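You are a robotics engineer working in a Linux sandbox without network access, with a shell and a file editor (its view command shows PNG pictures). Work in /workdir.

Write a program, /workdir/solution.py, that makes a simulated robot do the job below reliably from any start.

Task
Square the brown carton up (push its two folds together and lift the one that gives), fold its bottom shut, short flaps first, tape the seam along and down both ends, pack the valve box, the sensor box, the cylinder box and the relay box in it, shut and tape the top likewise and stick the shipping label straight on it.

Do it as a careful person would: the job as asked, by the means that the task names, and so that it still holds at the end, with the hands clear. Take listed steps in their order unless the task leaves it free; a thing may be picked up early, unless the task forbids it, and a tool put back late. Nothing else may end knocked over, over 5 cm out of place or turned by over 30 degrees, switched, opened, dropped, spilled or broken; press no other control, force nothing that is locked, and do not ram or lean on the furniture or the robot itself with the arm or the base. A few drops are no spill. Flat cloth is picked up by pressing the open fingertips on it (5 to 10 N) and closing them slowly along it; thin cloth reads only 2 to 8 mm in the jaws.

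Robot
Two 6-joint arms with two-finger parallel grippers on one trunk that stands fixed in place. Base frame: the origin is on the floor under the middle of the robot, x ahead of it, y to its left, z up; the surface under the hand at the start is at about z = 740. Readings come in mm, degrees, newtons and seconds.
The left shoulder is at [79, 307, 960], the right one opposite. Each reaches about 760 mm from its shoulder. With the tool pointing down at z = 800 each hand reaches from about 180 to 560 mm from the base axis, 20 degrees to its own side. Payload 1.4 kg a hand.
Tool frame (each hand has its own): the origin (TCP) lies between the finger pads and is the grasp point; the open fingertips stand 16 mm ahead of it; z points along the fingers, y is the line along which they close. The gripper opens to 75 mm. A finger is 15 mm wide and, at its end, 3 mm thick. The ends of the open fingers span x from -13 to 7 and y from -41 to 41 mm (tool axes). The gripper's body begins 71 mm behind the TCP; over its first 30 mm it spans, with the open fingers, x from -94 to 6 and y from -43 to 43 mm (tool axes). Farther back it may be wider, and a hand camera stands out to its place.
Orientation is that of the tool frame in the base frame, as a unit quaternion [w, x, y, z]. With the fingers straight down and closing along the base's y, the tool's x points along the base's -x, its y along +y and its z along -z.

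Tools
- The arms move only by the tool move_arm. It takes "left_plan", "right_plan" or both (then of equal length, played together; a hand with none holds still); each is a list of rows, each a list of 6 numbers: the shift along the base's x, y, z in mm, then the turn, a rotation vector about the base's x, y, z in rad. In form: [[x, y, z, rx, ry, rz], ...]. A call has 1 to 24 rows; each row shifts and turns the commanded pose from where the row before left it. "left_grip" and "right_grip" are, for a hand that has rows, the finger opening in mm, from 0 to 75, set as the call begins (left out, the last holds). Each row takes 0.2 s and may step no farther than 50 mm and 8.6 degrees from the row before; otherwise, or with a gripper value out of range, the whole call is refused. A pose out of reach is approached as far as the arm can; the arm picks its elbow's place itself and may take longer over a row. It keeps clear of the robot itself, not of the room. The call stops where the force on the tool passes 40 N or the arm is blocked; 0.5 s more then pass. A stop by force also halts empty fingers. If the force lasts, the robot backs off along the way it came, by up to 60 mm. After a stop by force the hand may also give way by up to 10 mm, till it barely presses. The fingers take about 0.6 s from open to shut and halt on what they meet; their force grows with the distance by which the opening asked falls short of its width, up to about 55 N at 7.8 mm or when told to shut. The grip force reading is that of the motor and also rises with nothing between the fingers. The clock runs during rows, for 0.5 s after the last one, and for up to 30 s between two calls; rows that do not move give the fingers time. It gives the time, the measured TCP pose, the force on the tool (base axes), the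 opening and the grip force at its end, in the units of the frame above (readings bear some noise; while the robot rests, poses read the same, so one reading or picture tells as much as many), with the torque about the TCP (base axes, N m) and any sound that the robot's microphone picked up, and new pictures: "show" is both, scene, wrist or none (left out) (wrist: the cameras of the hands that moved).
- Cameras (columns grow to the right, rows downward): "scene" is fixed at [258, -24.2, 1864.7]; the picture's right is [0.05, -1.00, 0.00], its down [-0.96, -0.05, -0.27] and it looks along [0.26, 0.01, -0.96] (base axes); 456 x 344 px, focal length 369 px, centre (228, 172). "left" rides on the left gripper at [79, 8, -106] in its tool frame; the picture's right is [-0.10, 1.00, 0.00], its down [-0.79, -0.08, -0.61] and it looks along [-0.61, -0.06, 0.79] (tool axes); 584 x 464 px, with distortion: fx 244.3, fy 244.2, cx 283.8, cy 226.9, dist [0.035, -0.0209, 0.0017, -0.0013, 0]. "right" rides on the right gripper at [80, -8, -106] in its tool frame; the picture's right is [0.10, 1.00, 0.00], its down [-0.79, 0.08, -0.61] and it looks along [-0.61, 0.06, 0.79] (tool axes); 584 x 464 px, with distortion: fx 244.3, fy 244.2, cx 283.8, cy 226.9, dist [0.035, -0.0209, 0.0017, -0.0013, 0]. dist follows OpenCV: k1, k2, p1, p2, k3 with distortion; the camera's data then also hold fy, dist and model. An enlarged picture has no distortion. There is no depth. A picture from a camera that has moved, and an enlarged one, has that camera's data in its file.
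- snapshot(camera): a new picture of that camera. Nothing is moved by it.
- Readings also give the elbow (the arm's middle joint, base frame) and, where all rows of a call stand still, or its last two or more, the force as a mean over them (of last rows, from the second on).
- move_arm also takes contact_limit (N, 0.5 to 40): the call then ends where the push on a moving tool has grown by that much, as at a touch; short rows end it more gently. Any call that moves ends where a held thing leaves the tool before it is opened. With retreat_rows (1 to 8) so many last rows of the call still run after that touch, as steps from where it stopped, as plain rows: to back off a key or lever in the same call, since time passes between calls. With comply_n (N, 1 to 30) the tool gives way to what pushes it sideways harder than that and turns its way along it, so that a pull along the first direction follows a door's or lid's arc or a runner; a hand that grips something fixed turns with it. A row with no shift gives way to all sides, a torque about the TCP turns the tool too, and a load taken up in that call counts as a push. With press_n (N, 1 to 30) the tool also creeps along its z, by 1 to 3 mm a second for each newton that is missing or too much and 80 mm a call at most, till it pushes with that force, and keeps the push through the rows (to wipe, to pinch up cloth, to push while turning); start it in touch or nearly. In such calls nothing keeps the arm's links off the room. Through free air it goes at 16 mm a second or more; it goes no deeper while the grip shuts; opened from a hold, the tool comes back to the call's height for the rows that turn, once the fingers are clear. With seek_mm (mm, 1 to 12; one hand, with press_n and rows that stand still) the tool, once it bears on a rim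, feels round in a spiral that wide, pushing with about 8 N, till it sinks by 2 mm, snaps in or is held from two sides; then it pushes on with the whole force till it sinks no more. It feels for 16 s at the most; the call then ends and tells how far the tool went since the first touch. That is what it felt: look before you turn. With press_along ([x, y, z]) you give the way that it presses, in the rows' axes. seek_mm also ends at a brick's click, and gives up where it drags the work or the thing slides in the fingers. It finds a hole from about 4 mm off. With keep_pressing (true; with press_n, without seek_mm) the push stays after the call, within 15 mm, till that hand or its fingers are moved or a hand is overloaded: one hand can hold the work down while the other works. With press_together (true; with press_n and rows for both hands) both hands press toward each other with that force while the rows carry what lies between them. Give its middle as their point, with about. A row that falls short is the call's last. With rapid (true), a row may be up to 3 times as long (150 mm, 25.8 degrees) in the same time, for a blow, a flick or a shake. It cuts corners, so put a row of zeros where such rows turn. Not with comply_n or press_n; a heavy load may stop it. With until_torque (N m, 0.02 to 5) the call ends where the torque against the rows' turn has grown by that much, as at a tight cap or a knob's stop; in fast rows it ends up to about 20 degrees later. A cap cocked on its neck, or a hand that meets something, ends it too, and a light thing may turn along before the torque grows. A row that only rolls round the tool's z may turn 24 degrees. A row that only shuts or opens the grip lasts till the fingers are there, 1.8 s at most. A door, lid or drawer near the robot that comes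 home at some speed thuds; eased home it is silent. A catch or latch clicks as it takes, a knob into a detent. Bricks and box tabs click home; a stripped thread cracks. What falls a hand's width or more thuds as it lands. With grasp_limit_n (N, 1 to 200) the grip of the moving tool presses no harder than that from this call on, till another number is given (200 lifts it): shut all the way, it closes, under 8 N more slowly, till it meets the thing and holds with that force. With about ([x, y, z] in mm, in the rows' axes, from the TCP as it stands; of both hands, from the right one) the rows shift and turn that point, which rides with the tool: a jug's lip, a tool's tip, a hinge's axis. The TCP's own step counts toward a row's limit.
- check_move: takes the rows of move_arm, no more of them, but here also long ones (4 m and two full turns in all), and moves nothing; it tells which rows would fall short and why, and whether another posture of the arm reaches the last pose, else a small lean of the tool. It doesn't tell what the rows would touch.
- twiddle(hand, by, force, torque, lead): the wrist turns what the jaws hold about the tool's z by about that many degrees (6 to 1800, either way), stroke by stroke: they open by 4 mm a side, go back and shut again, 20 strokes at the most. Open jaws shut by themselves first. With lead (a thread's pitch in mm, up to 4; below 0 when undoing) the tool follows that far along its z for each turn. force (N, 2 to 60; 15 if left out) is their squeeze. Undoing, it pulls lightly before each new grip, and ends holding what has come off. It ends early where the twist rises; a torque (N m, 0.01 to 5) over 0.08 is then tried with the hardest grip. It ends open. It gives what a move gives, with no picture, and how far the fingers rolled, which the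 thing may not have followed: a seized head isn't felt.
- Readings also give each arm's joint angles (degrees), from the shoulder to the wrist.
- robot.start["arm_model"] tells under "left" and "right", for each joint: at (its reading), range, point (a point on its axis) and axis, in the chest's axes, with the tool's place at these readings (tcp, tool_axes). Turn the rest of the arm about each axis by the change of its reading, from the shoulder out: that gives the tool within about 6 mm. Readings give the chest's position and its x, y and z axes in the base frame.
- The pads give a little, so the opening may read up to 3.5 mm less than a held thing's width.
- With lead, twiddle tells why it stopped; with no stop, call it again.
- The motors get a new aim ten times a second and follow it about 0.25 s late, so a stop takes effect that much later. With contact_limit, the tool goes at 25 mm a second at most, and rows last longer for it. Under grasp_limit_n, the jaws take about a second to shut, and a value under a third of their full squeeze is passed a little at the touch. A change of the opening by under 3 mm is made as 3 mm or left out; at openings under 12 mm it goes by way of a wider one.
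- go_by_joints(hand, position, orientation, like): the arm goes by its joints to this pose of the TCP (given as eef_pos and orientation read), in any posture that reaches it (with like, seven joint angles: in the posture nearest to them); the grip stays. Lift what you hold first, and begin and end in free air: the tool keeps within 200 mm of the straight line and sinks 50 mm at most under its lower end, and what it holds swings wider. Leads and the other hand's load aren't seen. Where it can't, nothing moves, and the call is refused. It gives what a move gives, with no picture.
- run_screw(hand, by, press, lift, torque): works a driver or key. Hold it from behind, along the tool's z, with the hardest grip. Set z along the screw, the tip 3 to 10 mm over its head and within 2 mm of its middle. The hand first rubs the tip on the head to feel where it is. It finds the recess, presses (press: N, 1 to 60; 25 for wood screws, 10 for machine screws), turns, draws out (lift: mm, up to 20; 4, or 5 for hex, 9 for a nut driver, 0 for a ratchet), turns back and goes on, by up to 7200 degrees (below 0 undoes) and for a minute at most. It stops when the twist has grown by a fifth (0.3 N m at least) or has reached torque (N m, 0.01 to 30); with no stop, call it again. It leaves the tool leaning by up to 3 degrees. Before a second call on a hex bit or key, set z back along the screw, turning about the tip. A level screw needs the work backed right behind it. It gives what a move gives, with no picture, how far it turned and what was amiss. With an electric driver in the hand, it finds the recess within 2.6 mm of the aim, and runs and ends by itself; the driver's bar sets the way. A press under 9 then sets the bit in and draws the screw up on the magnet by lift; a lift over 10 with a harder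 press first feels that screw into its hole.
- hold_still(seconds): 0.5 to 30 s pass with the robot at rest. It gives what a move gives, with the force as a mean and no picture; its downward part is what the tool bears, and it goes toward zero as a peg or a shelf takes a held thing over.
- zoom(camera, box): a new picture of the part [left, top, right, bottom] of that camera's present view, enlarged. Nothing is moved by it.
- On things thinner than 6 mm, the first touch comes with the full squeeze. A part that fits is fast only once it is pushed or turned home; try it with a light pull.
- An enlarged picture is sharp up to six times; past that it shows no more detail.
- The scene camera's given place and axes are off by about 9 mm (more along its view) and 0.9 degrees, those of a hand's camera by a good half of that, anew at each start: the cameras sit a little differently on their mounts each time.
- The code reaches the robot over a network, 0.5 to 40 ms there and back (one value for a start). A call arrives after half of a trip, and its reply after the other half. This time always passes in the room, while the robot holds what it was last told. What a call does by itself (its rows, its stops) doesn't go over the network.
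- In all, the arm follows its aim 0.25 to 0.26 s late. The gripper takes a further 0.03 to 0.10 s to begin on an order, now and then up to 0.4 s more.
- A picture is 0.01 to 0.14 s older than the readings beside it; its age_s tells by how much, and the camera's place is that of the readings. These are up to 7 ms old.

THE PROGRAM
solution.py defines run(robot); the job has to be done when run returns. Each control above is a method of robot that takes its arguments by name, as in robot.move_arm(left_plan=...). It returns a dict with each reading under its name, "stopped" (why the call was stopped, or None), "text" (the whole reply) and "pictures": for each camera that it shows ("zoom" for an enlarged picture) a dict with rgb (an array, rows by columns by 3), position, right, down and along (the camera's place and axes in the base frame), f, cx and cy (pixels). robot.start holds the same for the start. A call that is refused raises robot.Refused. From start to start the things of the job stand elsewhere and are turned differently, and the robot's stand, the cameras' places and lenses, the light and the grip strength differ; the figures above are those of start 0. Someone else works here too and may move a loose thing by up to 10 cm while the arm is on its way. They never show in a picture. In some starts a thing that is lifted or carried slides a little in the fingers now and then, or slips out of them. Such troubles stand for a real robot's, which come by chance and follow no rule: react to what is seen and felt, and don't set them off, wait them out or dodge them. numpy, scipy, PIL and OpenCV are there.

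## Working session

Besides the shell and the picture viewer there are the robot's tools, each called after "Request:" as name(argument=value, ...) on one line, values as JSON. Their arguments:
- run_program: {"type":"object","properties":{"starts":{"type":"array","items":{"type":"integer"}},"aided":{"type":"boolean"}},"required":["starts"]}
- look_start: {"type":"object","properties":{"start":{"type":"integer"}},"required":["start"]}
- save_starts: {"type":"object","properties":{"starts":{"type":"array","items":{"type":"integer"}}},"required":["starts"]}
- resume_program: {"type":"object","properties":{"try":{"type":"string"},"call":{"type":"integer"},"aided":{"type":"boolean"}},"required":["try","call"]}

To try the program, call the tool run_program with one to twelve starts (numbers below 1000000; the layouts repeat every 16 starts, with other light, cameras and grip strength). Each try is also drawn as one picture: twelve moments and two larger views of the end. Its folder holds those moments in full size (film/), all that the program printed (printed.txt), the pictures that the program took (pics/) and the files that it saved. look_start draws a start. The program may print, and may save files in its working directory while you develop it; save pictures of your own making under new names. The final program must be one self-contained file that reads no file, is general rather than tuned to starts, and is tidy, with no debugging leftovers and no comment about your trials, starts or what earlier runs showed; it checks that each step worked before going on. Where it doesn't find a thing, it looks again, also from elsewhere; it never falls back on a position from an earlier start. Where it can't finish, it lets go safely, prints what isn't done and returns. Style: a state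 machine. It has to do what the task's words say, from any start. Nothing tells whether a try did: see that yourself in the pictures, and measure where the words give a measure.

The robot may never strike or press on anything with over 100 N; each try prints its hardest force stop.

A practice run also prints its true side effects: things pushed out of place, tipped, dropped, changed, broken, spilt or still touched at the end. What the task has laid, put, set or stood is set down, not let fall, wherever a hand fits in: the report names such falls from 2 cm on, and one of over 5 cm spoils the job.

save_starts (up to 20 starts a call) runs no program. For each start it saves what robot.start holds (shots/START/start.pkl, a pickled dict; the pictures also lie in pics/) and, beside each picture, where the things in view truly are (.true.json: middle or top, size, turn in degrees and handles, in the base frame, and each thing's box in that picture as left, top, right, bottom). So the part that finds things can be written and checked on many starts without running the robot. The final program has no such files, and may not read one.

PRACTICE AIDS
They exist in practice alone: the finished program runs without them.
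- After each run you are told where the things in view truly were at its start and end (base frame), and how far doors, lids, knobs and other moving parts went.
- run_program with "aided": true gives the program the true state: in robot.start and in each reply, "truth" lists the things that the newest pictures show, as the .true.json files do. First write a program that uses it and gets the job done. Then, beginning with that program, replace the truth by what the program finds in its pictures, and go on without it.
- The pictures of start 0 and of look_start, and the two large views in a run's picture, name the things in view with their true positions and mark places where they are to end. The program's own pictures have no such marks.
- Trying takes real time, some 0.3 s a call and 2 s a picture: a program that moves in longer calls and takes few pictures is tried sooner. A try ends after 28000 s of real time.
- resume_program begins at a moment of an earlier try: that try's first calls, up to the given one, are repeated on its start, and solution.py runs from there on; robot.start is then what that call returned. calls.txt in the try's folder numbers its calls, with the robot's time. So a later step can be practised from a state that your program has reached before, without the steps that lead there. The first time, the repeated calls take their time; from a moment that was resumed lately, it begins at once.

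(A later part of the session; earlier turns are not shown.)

```bash
cd /workdir && cat src/g_job.py
```

```text
from f_eyes import *
# ---------------------------------------------------------------- the job

PARKED = {"left": frame(vec(270, 400, 975), -UP, x=vec(-0.6, 0.8, 0)), "right": frame(vec(130, -600, 975), -UP, x=-AHEAD)}
LOOKOUTS = [(hand, frame(vec(400, y, 1000), toward(-UP, AHEAD, 25), x=-AHEAD)) for hand, y in (("right", -620), ("left", 200), ("right", -220))]
LOOSE = ("carton", *BOXES)
STEPS = ["carton squared", "bottom shut", "bottom taped", "boxes packed", "top shut", "top taped", "tape gun put back", "label stuck on"]


def spots_around(x, y, yaw, xs, ys, yaws, height=0.0, per_degree=2.0):
    """Poses on a grid over the table, each led by its cost, the nearest to the one wished for first."""
    grid = sorted((np.hypot(a - x, b - y) + per_degree * abs(wrap(c - yaw, 360)), a, b, c) for a in xs for b in ys for c in yaws)
    return ((cost / 10, pose(vec(a, b, TABLE + height), rz(rad(c)))) for cost, a, b, c in grid)


def spots_near(T):
    """Poses that still count as that place, each led by its cost."""
    return [(abs(turn) / 2 + norm(shift) / 3, shifted(turned(T, rad(turn) * UP, T[:3, 3]), shift))
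            for turn in (0, 7, -7, 14, -14, 19) for shift in (ZERO, vec(-14, 10, 0), vec(-24, 16, 0))]


def first_spot(spots, good, purpose):
    """The good spot of least cost; to ease off from the room (mm) that is wished for costs as well."""
    graded = sorted(((cost + 2 * ease, T, ease) for cost, T in spots for ease in (0, 4, 8)), key=lambda spot: spot[0])
    spot = next((T for _, T, ease in graded if good(T, ease)), None)
    require(spot is not None, f"no room to {purpose}")
    return spot


class Skills:
    """What the states of the job share: getting to things, looking at them, taking them and setting them down."""

    def __init__(self, arms, world, eyes):
        self.arms, self.world, self.eyes = arms, world, eyes
        self.mover = Mover(arms, world)
        self.carton, self.gun, self.label = world.carton, world.gun, world.label
        self.taken_from, self.taken_with, self.chosen = {}, {}, None

    def go(self, goals, grip=None):
        """Takes these hands to their goals, and an idle one out of the way."""
        idle = {h: T for h, T in PARKED.items() if not self.world.held(h) and not self.arms.goal[h].force.any()}
        self.mover.travel({**idle, **goals}, grip)

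    def park(self):
        self.go({})

    def find(self, *things):
        """Looks for the things with the hands out of the way, then with the hands' cameras from elsewhere."""
        self.park()
        missing = self.eyes.look(things, everywhere=True)
        for hand, T in LOOKOUTS:
            if missing and self.mover.can(looking(hand, T), 10):
                self.go({hand: T}, {hand: 75})
                missing = self.eyes.look(missing, [hand], everywhere=True)
        require(not missing, "cannot find the " + " and the ".join(thing.name for thing in missing))

    def approach(self, build, thing, *more, held=()):
        """Brings the hands to the start of a stroke on a thing, looks at it from there and gives the stroke's ways."""
        for _ in range(3):
            stroke = build(thing, *more)
            self.chosen = self.mover.choose(stroke)
            starts = {h: way[0].pose for h, way in stroke.ways(self.chosen).items()}
            self.go(starts, {h: stroke.grip[h] for h in starts if h in stroke.grip})
            require(thing not in self.eyes.look([thing, *held], starts), f"the {thing.name} is not where it was")
            stroke = build(thing, *more)
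            ways = stroke.ways(self.chosen)
            moved = max(span(starts[h], ways[h][0].pose, 25, 12) for h in ways)
            if moved < 1 and self.mover.slack(stroke, self.chosen, self.mover.room(stroke)) > -6:
                if moved > 0.25:
                    self.arms.move(piece(ways, 0, 1))
                return ways
        raise Trouble(f"cannot get ready to {stroke.what}")

    def best_taking(self, thing, offers, need=5.0):
        """The widest spare opening with which the thing can be taken; None if it cannot."""
        return next((spare for spare in (32, 22, 14) if self.mover.can(taking(thing, offers, spare), need)), None)

    def handy(self, thing, offers):
        """Whether the thing can be taken there easily, with the jaws square to it."""
        return self.mover.can(taking(thing, offers)._replace(options=[(*offer, 0, 0) for offer in offers]), 16)

    def take(self, thing, offers):
        ways = self.approach(taking, thing, offers, self.best_taking(thing, offers) or 14)
        hand, grip = self.chosen[:2]
        self.arms.move(piece(ways, 1, 3), mm=18)
        require(-11 < self.arms.grip(hand, 0, thing.squeeze) - thing.width < 13, f"the grip missed the {thing.name}")
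        self.taken_from[thing], self.taken_with[thing] = thing.place, inv(grip)
        if not thing.borrowed:
            thing.home, thing.borrowed = thing.place, True
        self.hold(hand, thing, inv(grip))
        self.arms.move(piece(ways, 3), mm=18)
        require(-11 < self.arms.opening(hand) - thing.width < 6, f"the {thing.name} does not sit in the jaws")

    def hold(self, hand, thing, grasp):
        thing.hand, thing.grasp = hand, grasp
        self.arms.weight[hand] = (thing.weight, apply(grasp, thing.balance))

    def check_hold(self, thing):
        require(span(thing.grasp, self.taken_with[thing], 16, thing.swivel + 3) < 1, f"the {thing.name} has slid in the fingers")

    def let_go(self, thing, spare):
        hand, thing.hand = thing.hand, None
        thing.T, thing.perch = self.arms.now(hand) @ thing.grasp, 0.0
        self.arms.weight[hand] = (0.0, ZERO)
        self.arms.play({hand: [self.arms.aim(hand)] * 2}, {hand: min(self.arms.opening(hand) + spare, 75)})

    def set_down(self, thing, spots):
        hand = thing.hand
        stroke = setting_down(thing, hand, inv(thing.grasp), spots)
        spot, = self.mover.choose(stroke)
        above, down, off = stroke.ways([spot])[hand]
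        self.go({hand: above.pose})
        newtons, at = self.arms.weight[hand]
        self.arms.move({hand: [down, Push(down.pose, -(newtons + 1) * UP, at)]}, mm=14)
        self.arms.move({hand: Push(self.arms.now(hand), -newtons * UP, at)})
        self.let_go(thing, 20)
        thing.T = spot
        thing.borrowed = not thing.at_home
        self.arms.move({hand: off}, mm=22)

    def free_spots(self, thing, spots, zone=(), margin=18.0):
        """Those of the spots that lie on the table, clear of the other things and of the zone."""
        room = Room(self.world.blocks() + list(zone), ignore=(thing.name, "table"))
        shape = np.vstack([moved_balls(pose(lift * UP), thing.balls()) for lift in (0, 45)])
        for cost, T in spots:
            if T[0, 3] > self.world.near + 35 and T[1, 3] < self.world.left - 30 and room.gap(moved_balls(T, shape)) > margin:
                yield cost, T

    def round_trips(self, thing, offers, spots):
        """Those of the (cost, hand, grip) that can both take the thing and set it down at one of the spots."""
        return [(cost, hand, grip) for cost, hand, grip in offers if self.mover.can(taking(thing, [(0, hand, grip)], 14), -4)
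                and self.mover.can(setting_down(thing, hand, grip, spots), 8)]

    def relocate(self, thing, spots, hands=tuple(SIDE)):
        spots = list(itertools.islice(spots, 70))
        self.take(thing, self.round_trips(thing, [(cost, hand, grip) for hand in hands for cost, grip in grips(thing)], spots))
        self.set_down(thing, spots)

    def put_back(self, thing):
        place = self.taken_from[thing]
        turned_round = [(40, turned(place, rad(turn) * UP, place[:3, 3])) for turn in range(45, 360, 45)]
        self.set_down(thing, [(0, place), *self.free_spots(thing, spots_near(place) + turned_round, margin=2)])

    def back_off(self):
        """After a mishap: takes all force off the hands, lets go of what they pinch and draws them back."""
        arms = self.arms
        for hand in SIDE:
            arms.ease(hand)
        arms.play({hand: [arms.aim(hand)] for hand in SIDE})
        for hand in SIDE:
            thing, here = self.world.held(hand), arms.aim(hand)
            if thing and arms.opening(hand) < thing.width / 2:
                self.let_go(thing, 30)
                thing.dropped = True
            elif not thing and arms.pinching(hand):
                arms.grip(hand, min(arms.opening(hand) + 35, 75))
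            for rise, back in ((60, 30), (30, 30), (30, 0), (0, 30)):
                T = shifted(here, rise * UP - back * here[:3, 2])
                if here[2, 3] < 970 and ik(hand, T)[1] > 0:
                    with contextlib.suppress(Trouble):
                        arms.move({hand: T}, mm=20)
                        break
            arms.line_up(hand)

    def empty_hands(self):
        """Sets what the hands hold down where it came from."""
        for thing in filter(None, map(self.world.held, SIDE)):
            if thing is not self.label:
                self.eyes.look([thing], [thing.hand])
                self.put_back(thing)


class Job(Skills):
    """The state machine: each state is a method that does one step, checks it and returns the next state."""

    def __init__(self, arms, world, eyes):
        super().__init__(arms, world, eyes)
        self.state, self.end, self.step = self.survey, BOTTOM, None
        self.visits, self.mishaps = Counter(), Counter()
        self.done, self.packed, self.folded, self.creased = set(), [], set(), set()
        self.flat_spot = self.open_spot = self.standing_spot = self.taping_spot = self.packing_spot = None
        self.spot = None  # where the squared carton ought to stand by now

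    def run(self):
        shaken = False
        while self.state:
            step = self.step = (self.state.__name__, self.end, len(self.packed))
            self.visits[step] += 1
            try:
                if shaken:
                    self.recover()
                    shaken = False
                if self.visits[step] > 10 or self.mishaps[step] > 4:
                    break
                self.state = self.state()
            except (Trouble, self.arms.robot.Refused) as trouble:
                print(f"{step[0]}: {trouble}")
                self.mishaps[step] += 1
                shaken = True
                if self.mishaps[step] > 6:
                    break
        self.finish()

    def finish(self):
        """Leaves the hands empty and clear, and tells what is not done."""
        for tidy_up in (self.back_off, self.empty_hands, self.park) if self.state else ():
            with contextlib.suppress(Trouble, self.arms.robot.Refused):
                tidy_up()
        missing = [step for step in STEPS if step not in self.done]
        print("not done: " + ", ".join(missing) if missing else "all done")

    def recover(self):
        """Frees the hands, finds everything afresh and puts the work place in order."""
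        self.back_off()
        if self.flat_spot is not None:
            self.eyes.look([self.carton], SIDE, everywhere=True)
        self.park()
        self.empty_hands()
        self.park()
        for hand in SIDE:
            self.arms.line_up(hand)
        if self.flat_spot is not None:
            self.eyes.look([self.gun, *self.unpacked()], everywhere=True)
            self.find(self.carton)
        if self.spot is not None:
            self.clear_zone()
            if self.astray() * self.mishaps[self.step] > 1 and self.mover.can(carrying(self.carton, self.spot, 0), -4):
                self.carry(self.spot, 0)

    def unpacked(self):
        return [box for box in self.world.boxes if box not in self.packed]

    def astray(self):
        """How far the carton stands from its spot; up to 1 does no harm as a rule."""
        return span(self.carton.T, self.on_spot(self.spot, self.carton.quarters).T, 18, 5)

    # ---- getting ready

    def survey(self):
        self.find(self.carton, self.world.feeder, *self.world.boxes)
        require(self.eyes.find_table(), "cannot find the back of the table")
        self.find(self.gun)
        places = range(400, 500, 10), range(-270, -60, 20)
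        self.standing_spot = first_spot(spots_around(430, -130, 118, *places, (106, 112, 118)), self.good_for_standing, "fold the flaps")
        self.taping_spot = first_spot(spots_around(455, -150, 128, *places, (125, 128, 131)), self.good_for_taping, "tape the carton")
        self.packing_spot = first_spot(spots_around(440, -230, 112, *places, (104, 112, 120)), self.good_for_packing, "pack the carton")
        folds = range(330, 540, 15), range(-270, 40, 20), range(76, 125, 8)
        self.open_spot = first_spot(spots_around(450, min(self.world.left - 330, -70), 92, *folds), self.good_for_opening, "stand the carton up")
        self.flat_spot = first_spot(spots_around(*self.open_spot[:2, 3], 92, *folds), self.good_for_squaring, "square the carton")
        return self.slide

    def on_spot(self, spot, quarters):
        carton = self.carton.opened(90)
        return carton.at(carton.resting(spot[:3, 3], heading(spot[:3, 0]), quarters))

    def clear_of_fixtures(self, carton, margin):
        return Room(self.world.blocks(), ignore=("table", *LOOSE)).gap(moved_balls(carton.T, carton.balls())) > margin

    def fits(self, carton, ease):
        return carton.p[0] > self.world.near + 80 and self.clear_of_fixtures(carton, 10 - ease)

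    def can_fold(self, carton, pair, need):
        carton = carton.at(carton.T)
        carton.set_flaps(SHORT, carton.upper, 94 * (pair == LONG))
        halfway = carton.at(carton.T)
        halfway.set_flaps(["left"], carton.upper, SPRUNG[SHORT])
        turns = [(carton, SIDE)] if pair == LONG else [(carton, ["left"]), (halfway, ["right"])]
        return all(self.mover.can(folding(c, pair, hands), need, LOOSE) for c, hands in turns)

    def can_tape(self, carton, need, ignore=()):
        grasp = inv(taping_grips(self.gun)[0][2])
        strokes = taping(carton, grasp, UP_AND_OVER + OVER_THE_EDGE + DOWN_THE_END + CUT + AWAY + OFF), steadying(carton, grasp)
        return all(self.mover.can(stroke, need, ignore) for stroke in strokes)

    def good_for_taping(self, spot, ease):
        cartons = [self.on_spot(spot @ pose(R=rz(rad(turn))), quarters) for turn in (-3, 4) for quarters in (0, 2)]
        return (all(self.fits(c, ease) and self.can_tape(c, 7 - ease, LOOSE) and self.can_fold(c, LONG, 6 - ease) for c in cartons)
                and self.mover.can(creasing(self.on_spot(self.standing_spot, 2), "right", cartons[1]), 10 - ease, LOOSE)
                and self.mover.can(carrying(cartons[-1], self.standing_spot, 1), 0, LOOSE))

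    def good_for_folding(self, carton, ease):
        return (self.fits(carton, ease) and self.can_fold(carton, SHORT, 8 - ease)
                and all(self.mover.can(creasing(carton, wall), 10 - ease, LOOSE) for wall in SHORT))

    def good_for_standing(self, spot, ease):
        return self.clear_of_fixtures(self.on_spot(spot, 1.8), 18 - 2 * ease) and self.good_for_folding(self.on_spot(spot, 2), ease)
< truncated lines 287-392 >
...(carton.quarters == 1, "the carton has fallen over")
        ways = self.approach(standing, carton, self.standing_spot)
        self.arms.move(piece(ways, 1, 2), mm=16)
        require(1.5 < self.arms.grip("left", 0) < 6, "the pinch missed the flap")
        self.arms.move(piece(ways, 2, -1), mm=20, degrees=5)
        if norm(self.arms.lag("left")) > 30:
            self.arms.move({"left": ways["left"][-3:0:-1]}, mm=20, degrees=5)
            raise Trouble("the carton caught on something")
        self.arms.grip("left", 34)
        self.arms.move(piece(ways, -1), mm=18)
        carton.T = self.on_spot(self.standing_spot, 2).T
        self.find(carton)
        return self.stand

    # ---- shutting an end

    def on_flap(self, pair, hand):
        """The angle of this hand's fingertips about its flap's hinge, and their distance from it."""
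        hinge, out = hinge_of(pair, hand)
        p = apply(inv(self.carton.lid()), self.arms.tip(hand)) - hinge
        lever = np.hypot(p @ out, p[2])
        return max(deg(np.arctan2(-p @ out, p[2]) + 5 / lever), 0), lever

    def fold(self, pair, hand, final):
        """Flaps differ, the arms are soft and the carton slides, so each push starts from where they have got to."""
        arms, carton, other = self.arms, self.carton, OTHER[hand]
        arms.move(folding(carton, pair, [hand], TO_THE_FLAP[1:]).ways(self.chosen), mm=10)
        first, sag = carton.at(carton.T), {h: arms.lag(h) * UP for h in SIDE}
        out = first.lid()[:3, :3] @ hinge_of(pair, other)[1]

        def push(degrees, newtons, off_hinge=0.0):
            hands = (hand, carton, sag[hand] + off_hinge * toward(UP, out, degrees)), (other, first, sag[other])
            arms.move({h: placed(pose(trim), folding(c, pair, [hand], [(degrees, newtons)]).ways(self.chosen)[h]) for h, c, trim in hands}, mm=10)
        newtons, got, lever = 3.5, 0, FLAP
        for _ in range(20):
            aim = min(got + LEAD, final)
            push(aim, newtons * np.interp(aim, *YIELDING), np.interp(lever, (40, 53), (20, 0)))
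            carton.T = shifted(first.T, max(-arms.lag(other) @ out, 0) * out)
            got, lever = self.on_flap(pair, hand)
            newtons = np.clip(newtons + 0.1 * (aim - got), 2, 12.5)
            slipped = lever > FLAP + 8 or max(norm(arms.lag(h)) for h in SIDE) > 40
            if got > final - 9 or slipped:
                break
        if got < final - 22 or slipped:
            arms.move({h: arms.now(h) for h in SIDE})
            arms.move({h: shifted(arms.aim(h), (carton.lid()[2, 3] + FLAP + 12 - arms.tip(h)[2]) * UP) for h in (SIDE if pair == LONG else [hand])}, mm=14)
            carton.set_flaps([carton.wall_at(pair, hand)], self.end, min(got / 2, SPRUNG[pair]))
            raise Trouble("a flap did not fold")
        push(final, min(newtons * np.interp(final, *YIELDING) + 1.5, HARDEST_FINISH[pair]))
        arms.move(folding(carton, pair, [hand], OFF_THE_FLAP).ways(self.chosen), mm=14)
        carton.set_flaps([carton.wall_at(pair, hand)], self.end, SPRUNG[pair])

    def fold_short_flaps(self):
        for hand in SIDE:
            if hand not in self.folded:
                self.approach(folding, self.carton, SHORT, [hand])
                self.fold(SHORT, hand, 112)
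                self.folded.add(hand)
        return self.crease

    def crease(self):
        """A short flap springs back too far for the long ones to pass, unless it is once pinched flat against its wall.

        The last pinch also draws the carton to where it is taped.
        """
        arms, carton = self.arms, self.carton
        wall = "right" if "left" in self.creased else "left"
        for box in self.packed:
            distance = -32 * SIDE[wall]
            if in_the_sweep(box, wall) > -3 and self.visits[self.step] < 6 and self.mover.can(nudging(carton, box, distance), -4):
                self.nudge(box, distance)
                return self.crease
        kick = pose(R=rz(rad(0 if self.packed else -5)))  # the flap kicks an empty carton round as it is let go
        goal = self.on_spot(self.taping_spot @ kick, carton.quarters) if wall == "right" else None
        way = self.approach(creasing, carton, wall, goal)["right"]
        arms.move({"right": way[1:4]}, mm=12)
        pinched = arms.grip("right", 0)
        flat = 4.5 < pinched < 12
        if flat and goal:
            self.spot, carton.T = self.taping_spot, self.on_spot(self.taping_spot, carton.quarters).T
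            arms.move({"right": way[4]}, mm=10, degrees=3)
        elif flat:
            arms.wait(2)
        arms.grip("right", 60)
        arms.move({"right": way[5:] if flat else way[2::-1]}, mm=22)
        if pinched < 4.5 and self.mishaps[self.step] % 2:
            self.folded.discard(wall)
            self.state = self.fold_short_flaps
        require(flat, f"the {wall} flap was not pinched flat")
        carton.set_flaps([wall], self.end, 94)
        self.creased.add(wall)
        return self.crease if wall == "left" else self.fold_long_flaps

    def nudge(self, box, distance):
        ways = self.approach(nudging, self.carton, box, distance)
        self.arms.move(piece(ways, 1, 4), mm=20)
        before = self.arms.tip("right")
        self.arms.move(piece(ways, 4, 7), mm=8)
        box.stowed = shifted(box.stowed, ((self.arms.tip("right") - before) @ self.carton.T[:3, 0]) * ALONG)
        self.arms.move(piece(ways, 7), mm=25)
        self.look_inside(box)

    def fold_long_flaps(self):
        self.approach(folding, self.carton, LONG, SIDE)
        self.fold(LONG, "left", 94)
        self.arms.move(folding(self.carton, LONG, SIDE, TO_THE_FLAP[:1]).ways(self.chosen), mm=20)
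        self.fold(LONG, "right", 94)
        self.find(self.carton)
        self.done.add("top shut" if self.end == TOP else "bottom shut")
        return self.fetch_gun

    # ---- taping

    def fetch_gun(self):
        gun = self.gun
        require(self.can_tape(self.carton, 0), "the carton stands badly for taping")
        offers = self.round_trips(gun, taping_grips(gun), spots_near(gun.place))
        if self.best_taking(gun, offers):
            self.take(gun, offers)
            return self.tape
        spots = spots_around(450, -560, 30, range(390, 570, 20), range(min(int(gun.p[1]), -560), -440, 20), (10, 20, 30, 40), gun.p[2] - TABLE)
        free = self.free_spots(gun, spots, self.zone(), 45)
        self.relocate(gun, (spot for spot in free if self.handy(gun.at(spot[1]), taping_grips(gun))), ["right"])
        return self.fetch_gun

    def roll(self, moments, mm=12, trim=ZERO):
        """Drives the gun through these moments; tells whether its roller got there."""
        self.arms.move({"right": placed(pose(trim), taping(self.carton, self.gun.grasp, moments).ways()["right"])}, mm=mm, degrees=4)
        return norm(self.arms.lag("right") - trim) < 28

    def steer(self, moments):
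        """Rolls along the seam, aiming off by what the soft arm falls short."""
        trim = ZERO
        for moment in moments:
            require(self.roll([moment], 10, trim), "the roller left the seam")
            trim = np.clip(0.3 * trim + 0.7 * self.arms.lag("right"), -12, 12) * (1, 1, 0)

    def hold_flaps_shut(self):
        """Gives the way by which the left hand then comes off them."""
        arms, carton = self.arms, self.carton
        above, halfway, shut = self.approach(holding_shut, carton)["left"]
        sprung = carton.flap("front", self.end) < 72
        if sprung:
            arms.move({"left": halfway}, mm=12)
        arms.move({"left": [shut] if sprung else [shut.pose, shut]}, mm=10, grip={"left": 30})
        arms.wait()
        if abs(arms.lag("left")[2]) > 15 or arms.opening("left") > 34:
            self.state = self.fold_long_flaps
            raise Trouble("the flaps do not shut")
        carton.set_flaps(LONG, self.end, 90)
        return [shut.pose, shifted(above.pose, 60 * carton.T[:3, 0])]

    def tape(self):
        arms, carton, gun = self.arms, self.carton, self.gun
        if not gun.hand:
            return self.fetch_gun
        off_the_flaps = self.hold_flaps_shut()
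        self.mover.travel({"right": taping(carton, gun.grasp, UP_AND_OVER).ways()["right"][0].pose})
        require(not self.eyes.look([carton, gun], SIDE), "lost sight of the tape gun or the carton")
        self.check_hold(gun)
        self.roll(UP_AND_OVER[:1])
        require(self.roll(UP_AND_OVER[1:], 9) and "rip" in arms.heard, "no tape came off the roll")
        self.steer(TO_THE_MIDDLE)
        carton.taped |= {self.end}
        arms.move({"left": off_the_flaps}, mm=25)
        self.mover.travel({"left": PARKED["left"]})
        self.roll(LEAN_FORWARD)
        self.eyes.look([carton], ["right"])
        steady = self.approach(steadying, carton, gun.grasp)["left"]
        arms.move({"left": steady[1:]}, mm=15)
        self.steer(ON_TO_THE_END)
        self.roll(OVER_THE_EDGE, 7)
        for farther in (6, 12, 18, 24):
            if arms.lag("right")[2] < -4:  # the roller still sits on the edge
                self.roll(OVER_THE_EDGE[-1:], 7, farther * (carton.T[:3, 0] - UP / 4))
        went_down = self.roll(DOWN_THE_END, 7)
        self.roll(CUT + AWAY, 12)
        arms.move({"left": steady[1::-1]}, mm=20)
        self.mover.travel({"left": PARKED["left"]})
        self.roll(OFF, 25)
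        require(went_down, "the tape did not go down the second end")
        return self.check_tape

    def check_tape(self):
        """Tapes anew unless tape shows along the seam and down both ends; if that stays in doubt and the flaps hold, it goes on at last."""
        carton = self.carton
        if self.gun.hand:
            self.put_back(self.gun)
        self.find(carton)
        if min(carton.flap(wall, self.end) for wall in LONG) < 80:
            return self.fetch_gun
        on_seam = self.eyes.tape_on_seam()
        strokes = {hand: stroke for hand in SIDE if self.mover.can(stroke := viewing_end(carton, hand))}
        self.go({hand: stroke.ways(self.mover.choose(stroke))[hand][0].pose for hand, stroke in strokes.items()}, dict.fromkeys(SIDE, 75))
        require(not self.eyes.look([carton], strokes), "the carton is not where it was")
        if on_seam and all(map(self.eyes.tape_on_end, strokes)):
            self.done.add("top taped" if self.end == TOP else "bottom taped")
        elif self.visits[self.step] < 3:
            return self.fetch_gun
        return self.return_gun if self.end == TOP else self.turn_over

    def return_gun(self):
        self.find(self.gun)
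        if not self.gun.at_home:
            self.relocate(self.gun, spots_near(self.gun.home), ["right"])
            return self.return_gun
        self.done.add("tape gun put back")
        return self.peel_label

    # ---- packing

    def carry(self, spot, roll):
        carton = self.carton
        ways = self.approach(carrying, carton, spot, roll)
        self.arms.move(piece(ways, 1, 3), mm=12)
        apart = (self.arms.tip("left") - self.arms.tip("right")) @ carton.T[:3, 0]
        require(abs(apart - 2 * END) < 22, "the hands missed the carton's ends")
        self.arms.move(piece(ways, 3), mm=16, degrees=7.6)
        self.spot, carton.T = spot, self.on_spot(spot, carton.quarters + roll).T
        require(not self.eyes.look([carton], SIDE), "the carton did not come along")

    def turn_over(self):
        if self.carton.quarters == 0:
            self.end, self.folded, self.creased = TOP, set(), set()
            return self.pack
        self.carry(self.packing_spot if self.carton.quarters == 3 else self.standing_spot, 1)
        return self.turn_over

    def pack(self):
        box = next((box for box in self.world.boxes if box not in self.packed), None)
        if not box:
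            self.done.add("boxes packed")
            return self.fold_short_flaps
        offers = packing_grips(box)
        if not self.best_taking(box, offers):
            self.relocate(box, (spot for spot in self.box_spots(box) if self.handy(box.at(spot[1]), offers)))
            return self.pack
        self.take(box, offers)
        ways = self.approach(packing, self.carton, box, held=[box])
        self.check_hold(box)
        self.arms.move(piece(ways, 1, 3), mm=22)
        self.arms.move(piece(ways, 3, -3), mm=10)
        require(abs(self.arms.lag("right")[2]) < 14, f"the {box.name} does not go down")
        self.let_go(box, 10)
        box.T, box.stowed = None, inv(self.carton.lid()) @ pose(box.p, rz(box.yaw))
        box.stowed[2, 3] = BERTHS[box.name].floor + box.height
        self.packed.append(box)
        self.arms.move(piece(ways, -3), mm=22)
        if not self.look_inside(box) and not self.eyes.look([box], everywhere=True) and norm(box.p - self.carton.p) > 110:
            self.packed.remove(box)
        else:
            box.T = None
        return self.pack

    def look_inside(self, box):
        """Sees where a packed box lies, with the right hand over it; tells whether it shows."""
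        self.arms.grip("right", 75)
        require(not self.eyes.look([self.carton], ["right"]), "the carton is not where it was")
        return self.eyes.find_packed(box)

    # ---- labelling

    def peel_label(self):
        label, feeder = self.label, self.world.feeder
        if label.hand:
            return self.stick_label
        ways = self.approach(peeling, feeder, self.carton)
        self.arms.move(piece(ways, 1, 2), mm=10)
        self.arms.grip("left", 0)
        tool = self.arms.now("left")
        droop = rad(self.chosen[0] + 8) * cross(UP, level(tool[:3, 2]))
        label.T, feeder.loaded = turned(feeder.T @ feeder.offered(), droop, self.arms.tip("left")), False
        self.hold("left", label, inv(tool) @ label.T)
        self.arms.move(piece(ways, 2, 4), mm=8)
        return self.stick_label

    def stick_label(self):
        label, arms = self.label, self.arms
        if self.eyes.look([label]):
            self.let_go(label, 30)
            label.T, self.world.feeder.loaded, self.state = None, True, self.peel_label
            raise Trouble("the label did not come along")
        ways = self.approach(labelling, self.carton, label, held=[label])
        arms.move(piece(ways, 1, 5), mm=10)
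        self.let_go(label, 12)
        label.T, self.state = self.carton.lid() @ LABEL_PLACE, self.check_label
        arms.move(piece(ways, 5), mm=10)
        self.park()
        arms.move({"right": dabbing(self.carton, self.chosen)}, mm=16)
        return self.check_label

    def check_label(self):
        self.find(self.carton)
        require(not self.eyes.look([self.label]), "the label is not on the carton")
        require(abs(wrap(self.label.yaw - self.carton.yaw, np.pi)) < rad(8), "the label is askew")
        self.done.add("label stuck on")
        return None


def run(robot):
    arms, world = Arms(robot), World()
    Job(arms, world, Eyes(robot, arms, world)).run()
```

```bash
cd /workdir && sed -n 285,395p src/g_job.py
```

```text
    def good_for_standing(self, spot, ease):
        return self.clear_of_fixtures(self.on_spot(spot, 1.8), 18 - 2 * ease) and self.good_for_folding(self.on_spot(spot, 2), ease)

    def good_for_packing(self, spot, ease):
        return (self.good_for_folding(self.on_spot(spot, 0), ease)
                and self.mover.can(carrying(self.on_spot(self.standing_spot, 3), spot, 1), 10 - ease, LOOSE))

    def flat_at(self, fold):
        return self.carton.at(fold @ inv(self.carton.fold()) @ self.carton.T)

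    def lies_on_table(self, carton):
        return min(apply(carton.T, vec(s, 0, 0))[0] for s in (-200, 200)) > self.world.near + 25

    def good_for_opening(self, fold, ease):
        flat = self.flat_at(fold)
        stroke, square = squaring(flat, fold), flat.opened(90)
        return (self.lies_on_table(flat) and all(self.clear_of_fixtures(flat.opened(degrees), 4 - ease) for degrees in (100, OVERBENT))
                and all(self.clear_of_fixtures(square.at(T), 16 - 2 * ease) for T in square.flight(self.standing_spot))
                and self.mover.can(stroke._replace(make=lambda *option: piece(stroke.make(*option), AT_GOAL)), 10 - ease, LOOSE)
                and self.mover.can(standing(square, self.standing_spot), 2, LOOSE))

    def good_for_squaring(self, fold, ease):
        flat = self.flat_at(fold)
        on_the_way = [self.carton.at(blend(self.carton.T, flat.T, t)) for t in (0.35, 0.7, 1)]
        return (self.lies_on_table(flat) and all(self.clear_of_fixtures(c, -4 - ease) for c in on_the_way)
                and self.mover.can(squaring(flat, self.open_spot), 10 - ease, LOOSE))

    def zone(self):
        """The blocks over the table that the carton and the hands beside it still need."""
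        blocks = [("work", spot @ pose(vec(30, 15, 0)), vec(170, 110, 100)) for spot in (self.standing_spot, self.taping_spot, self.packing_spot)]
        if "carton squared" not in self.done:
            blocks += self.mover.low_parts(squaring(self.flat_at(self.flat_spot), self.open_spot), LOOSE)
            folds = [blend(self.carton.fold(), self.flat_spot, t) for t in (0.3, 0.65, 1)] + [self.open_spot]
            blocks += [block for fold in folds for block in self.flat_at(fold).blocks()] + self.flat_at(self.open_spot).opened(OVERBENT + 10).blocks()
        return blocks

    def box_spots(self, box, zone=()):
        """Free spots for a box, the roomy ones first."""
        for margin in (18, 8):
            spots = spots_around(370, 20, 0, range(250, 680, 22), range(-100, 340, 22), range(0, 360, 30), box.half[2], 0)
            yield from self.free_spots(box, spots, zone, margin)

    def clear_zone(self):
        """Moves the boxes that lie in the way or on another thing."""
        zone = self.zone()
        for _ in BOXES:
            in_the_way = [box for box in self.unpacked() if Room(zone).gap(moved_balls(box.T, box.balls())) < 3]
            in_the_way = [box for box in self.unpacked() if box.perch] or sorted(in_the_way, key=lambda box: -box.half[0])
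            if in_the_way:
                box = in_the_way[sum(self.mishaps.values()) % len(in_the_way)]
                self.relocate(box, self.box_spots(box, zone))

    def slide(self):
        """Gets the flat carton to where both hands reach its folds; the longer that takes, the less exact it need be."""
        near = span(self.carton.fold(), self.flat_spot, 25, 7) < self.visits[self.step]
        if near and self.lies_on_table(self.carton) and self.mover.can(squaring(self.carton, self.open_spot), ignore=LOOSE):
            self.flat_spot = self.carton.fold()
            self.clear_zone()
            return self.square
        self.clear_zone()
        goal = self.flat_at(self.flat_spot).T
        self.arms.move(piece(self.approach(sliding, self.carton, goal), 1), mm=14, degrees=3)
        self.carton.T = goal
        self.find(self.carton)
        return self.slide

    # ---- squaring up

    def square(self):
        arms, carton = self.arms, self.carton
        if carton.squareness > max(86 - self.visits[self.step], 79):
            self.done.add("carton squared")
            return self.stand
        if carton.squareness < 4 and not self.mover.can(squaring(carton, self.open_spot), -4):
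            return self.slide
        ways = self.feel_for_folds(self.approach(squaring, carton, self.open_spot))
        carton.pushed = True
        arms.move(piece(ways, 2, AT_GOAL), mm=10, degrees=4)
        if norm(arms.tip("left") - arms.tip("right")) > 330:
            arms.move({h: way[2::-1] for h, way in ways.items()}, mm=15)
            raise Trouble("the carton did not give")
        carton.become(self.flat_at(self.open_spot).opened(90))
        arms.move(piece(ways, AT_GOAL, LETTING_BACK), mm=14, degrees=5)
        arms.wait(14.5)  # the folds set slowly
        arms.move(piece(ways, LETTING_BACK), mm=14, degrees=5)
        self.find(carton)
        return self.square

    def feel_for_folds(self, ways):
        """Sets both hands on the table and pushes the carton against the left one; gives the ways, set right by what was felt."""
        arms, along = self.arms, self.carton.T[:3, 0]
        flat = self.carton.squareness < 4
        down = {"left": ways["left"][1], "right": placed(pose(-4 * flat * UP), ways["right"])[1]}
        arms.move({h: [goal, goal._replace(force=-4 * UP * (flat or h == "left"))] for h, goal in down.items()}, mm=10)
        shift = {"left": BESIDE * along - arms.lag("left")}
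        shift["right"] = (shift["left"] @ along) * along + flat * (2 - arms.lag("right")[2]) * UP
        ways = {h: placed(pose(shift[h]), way[:AT_GOAL]) + placed(pose(shift[h] * UP), way[AT_GOAL:]) for h, way in ways.items()}
        arms.move({"right": placed(pose(-BESIDE * along), ways["right"])[1]})
        arms.move(piece(ways, 2, 3), mm=7)
        require(not flat or 360 < (arms.tip("left") - arms.tip("right")) @ along < 398, "the fingers missed the folds")
        return ways

    def stand(self):
        carton = self.carton
        if carton.quarters == 2:
            self.spot = self.standing_spot
            return self.fold_short_flaps
        require(carton.quarters == 1, "the carton has fallen over")
        ways = self.approach(standing, carton, self.standing_spot)
        self.arms.move(piece(ways, 1, 2), mm=16)
        require(1.5 < self.arms.grip("left", 0) < 6, "the pinch missed the flap")
```

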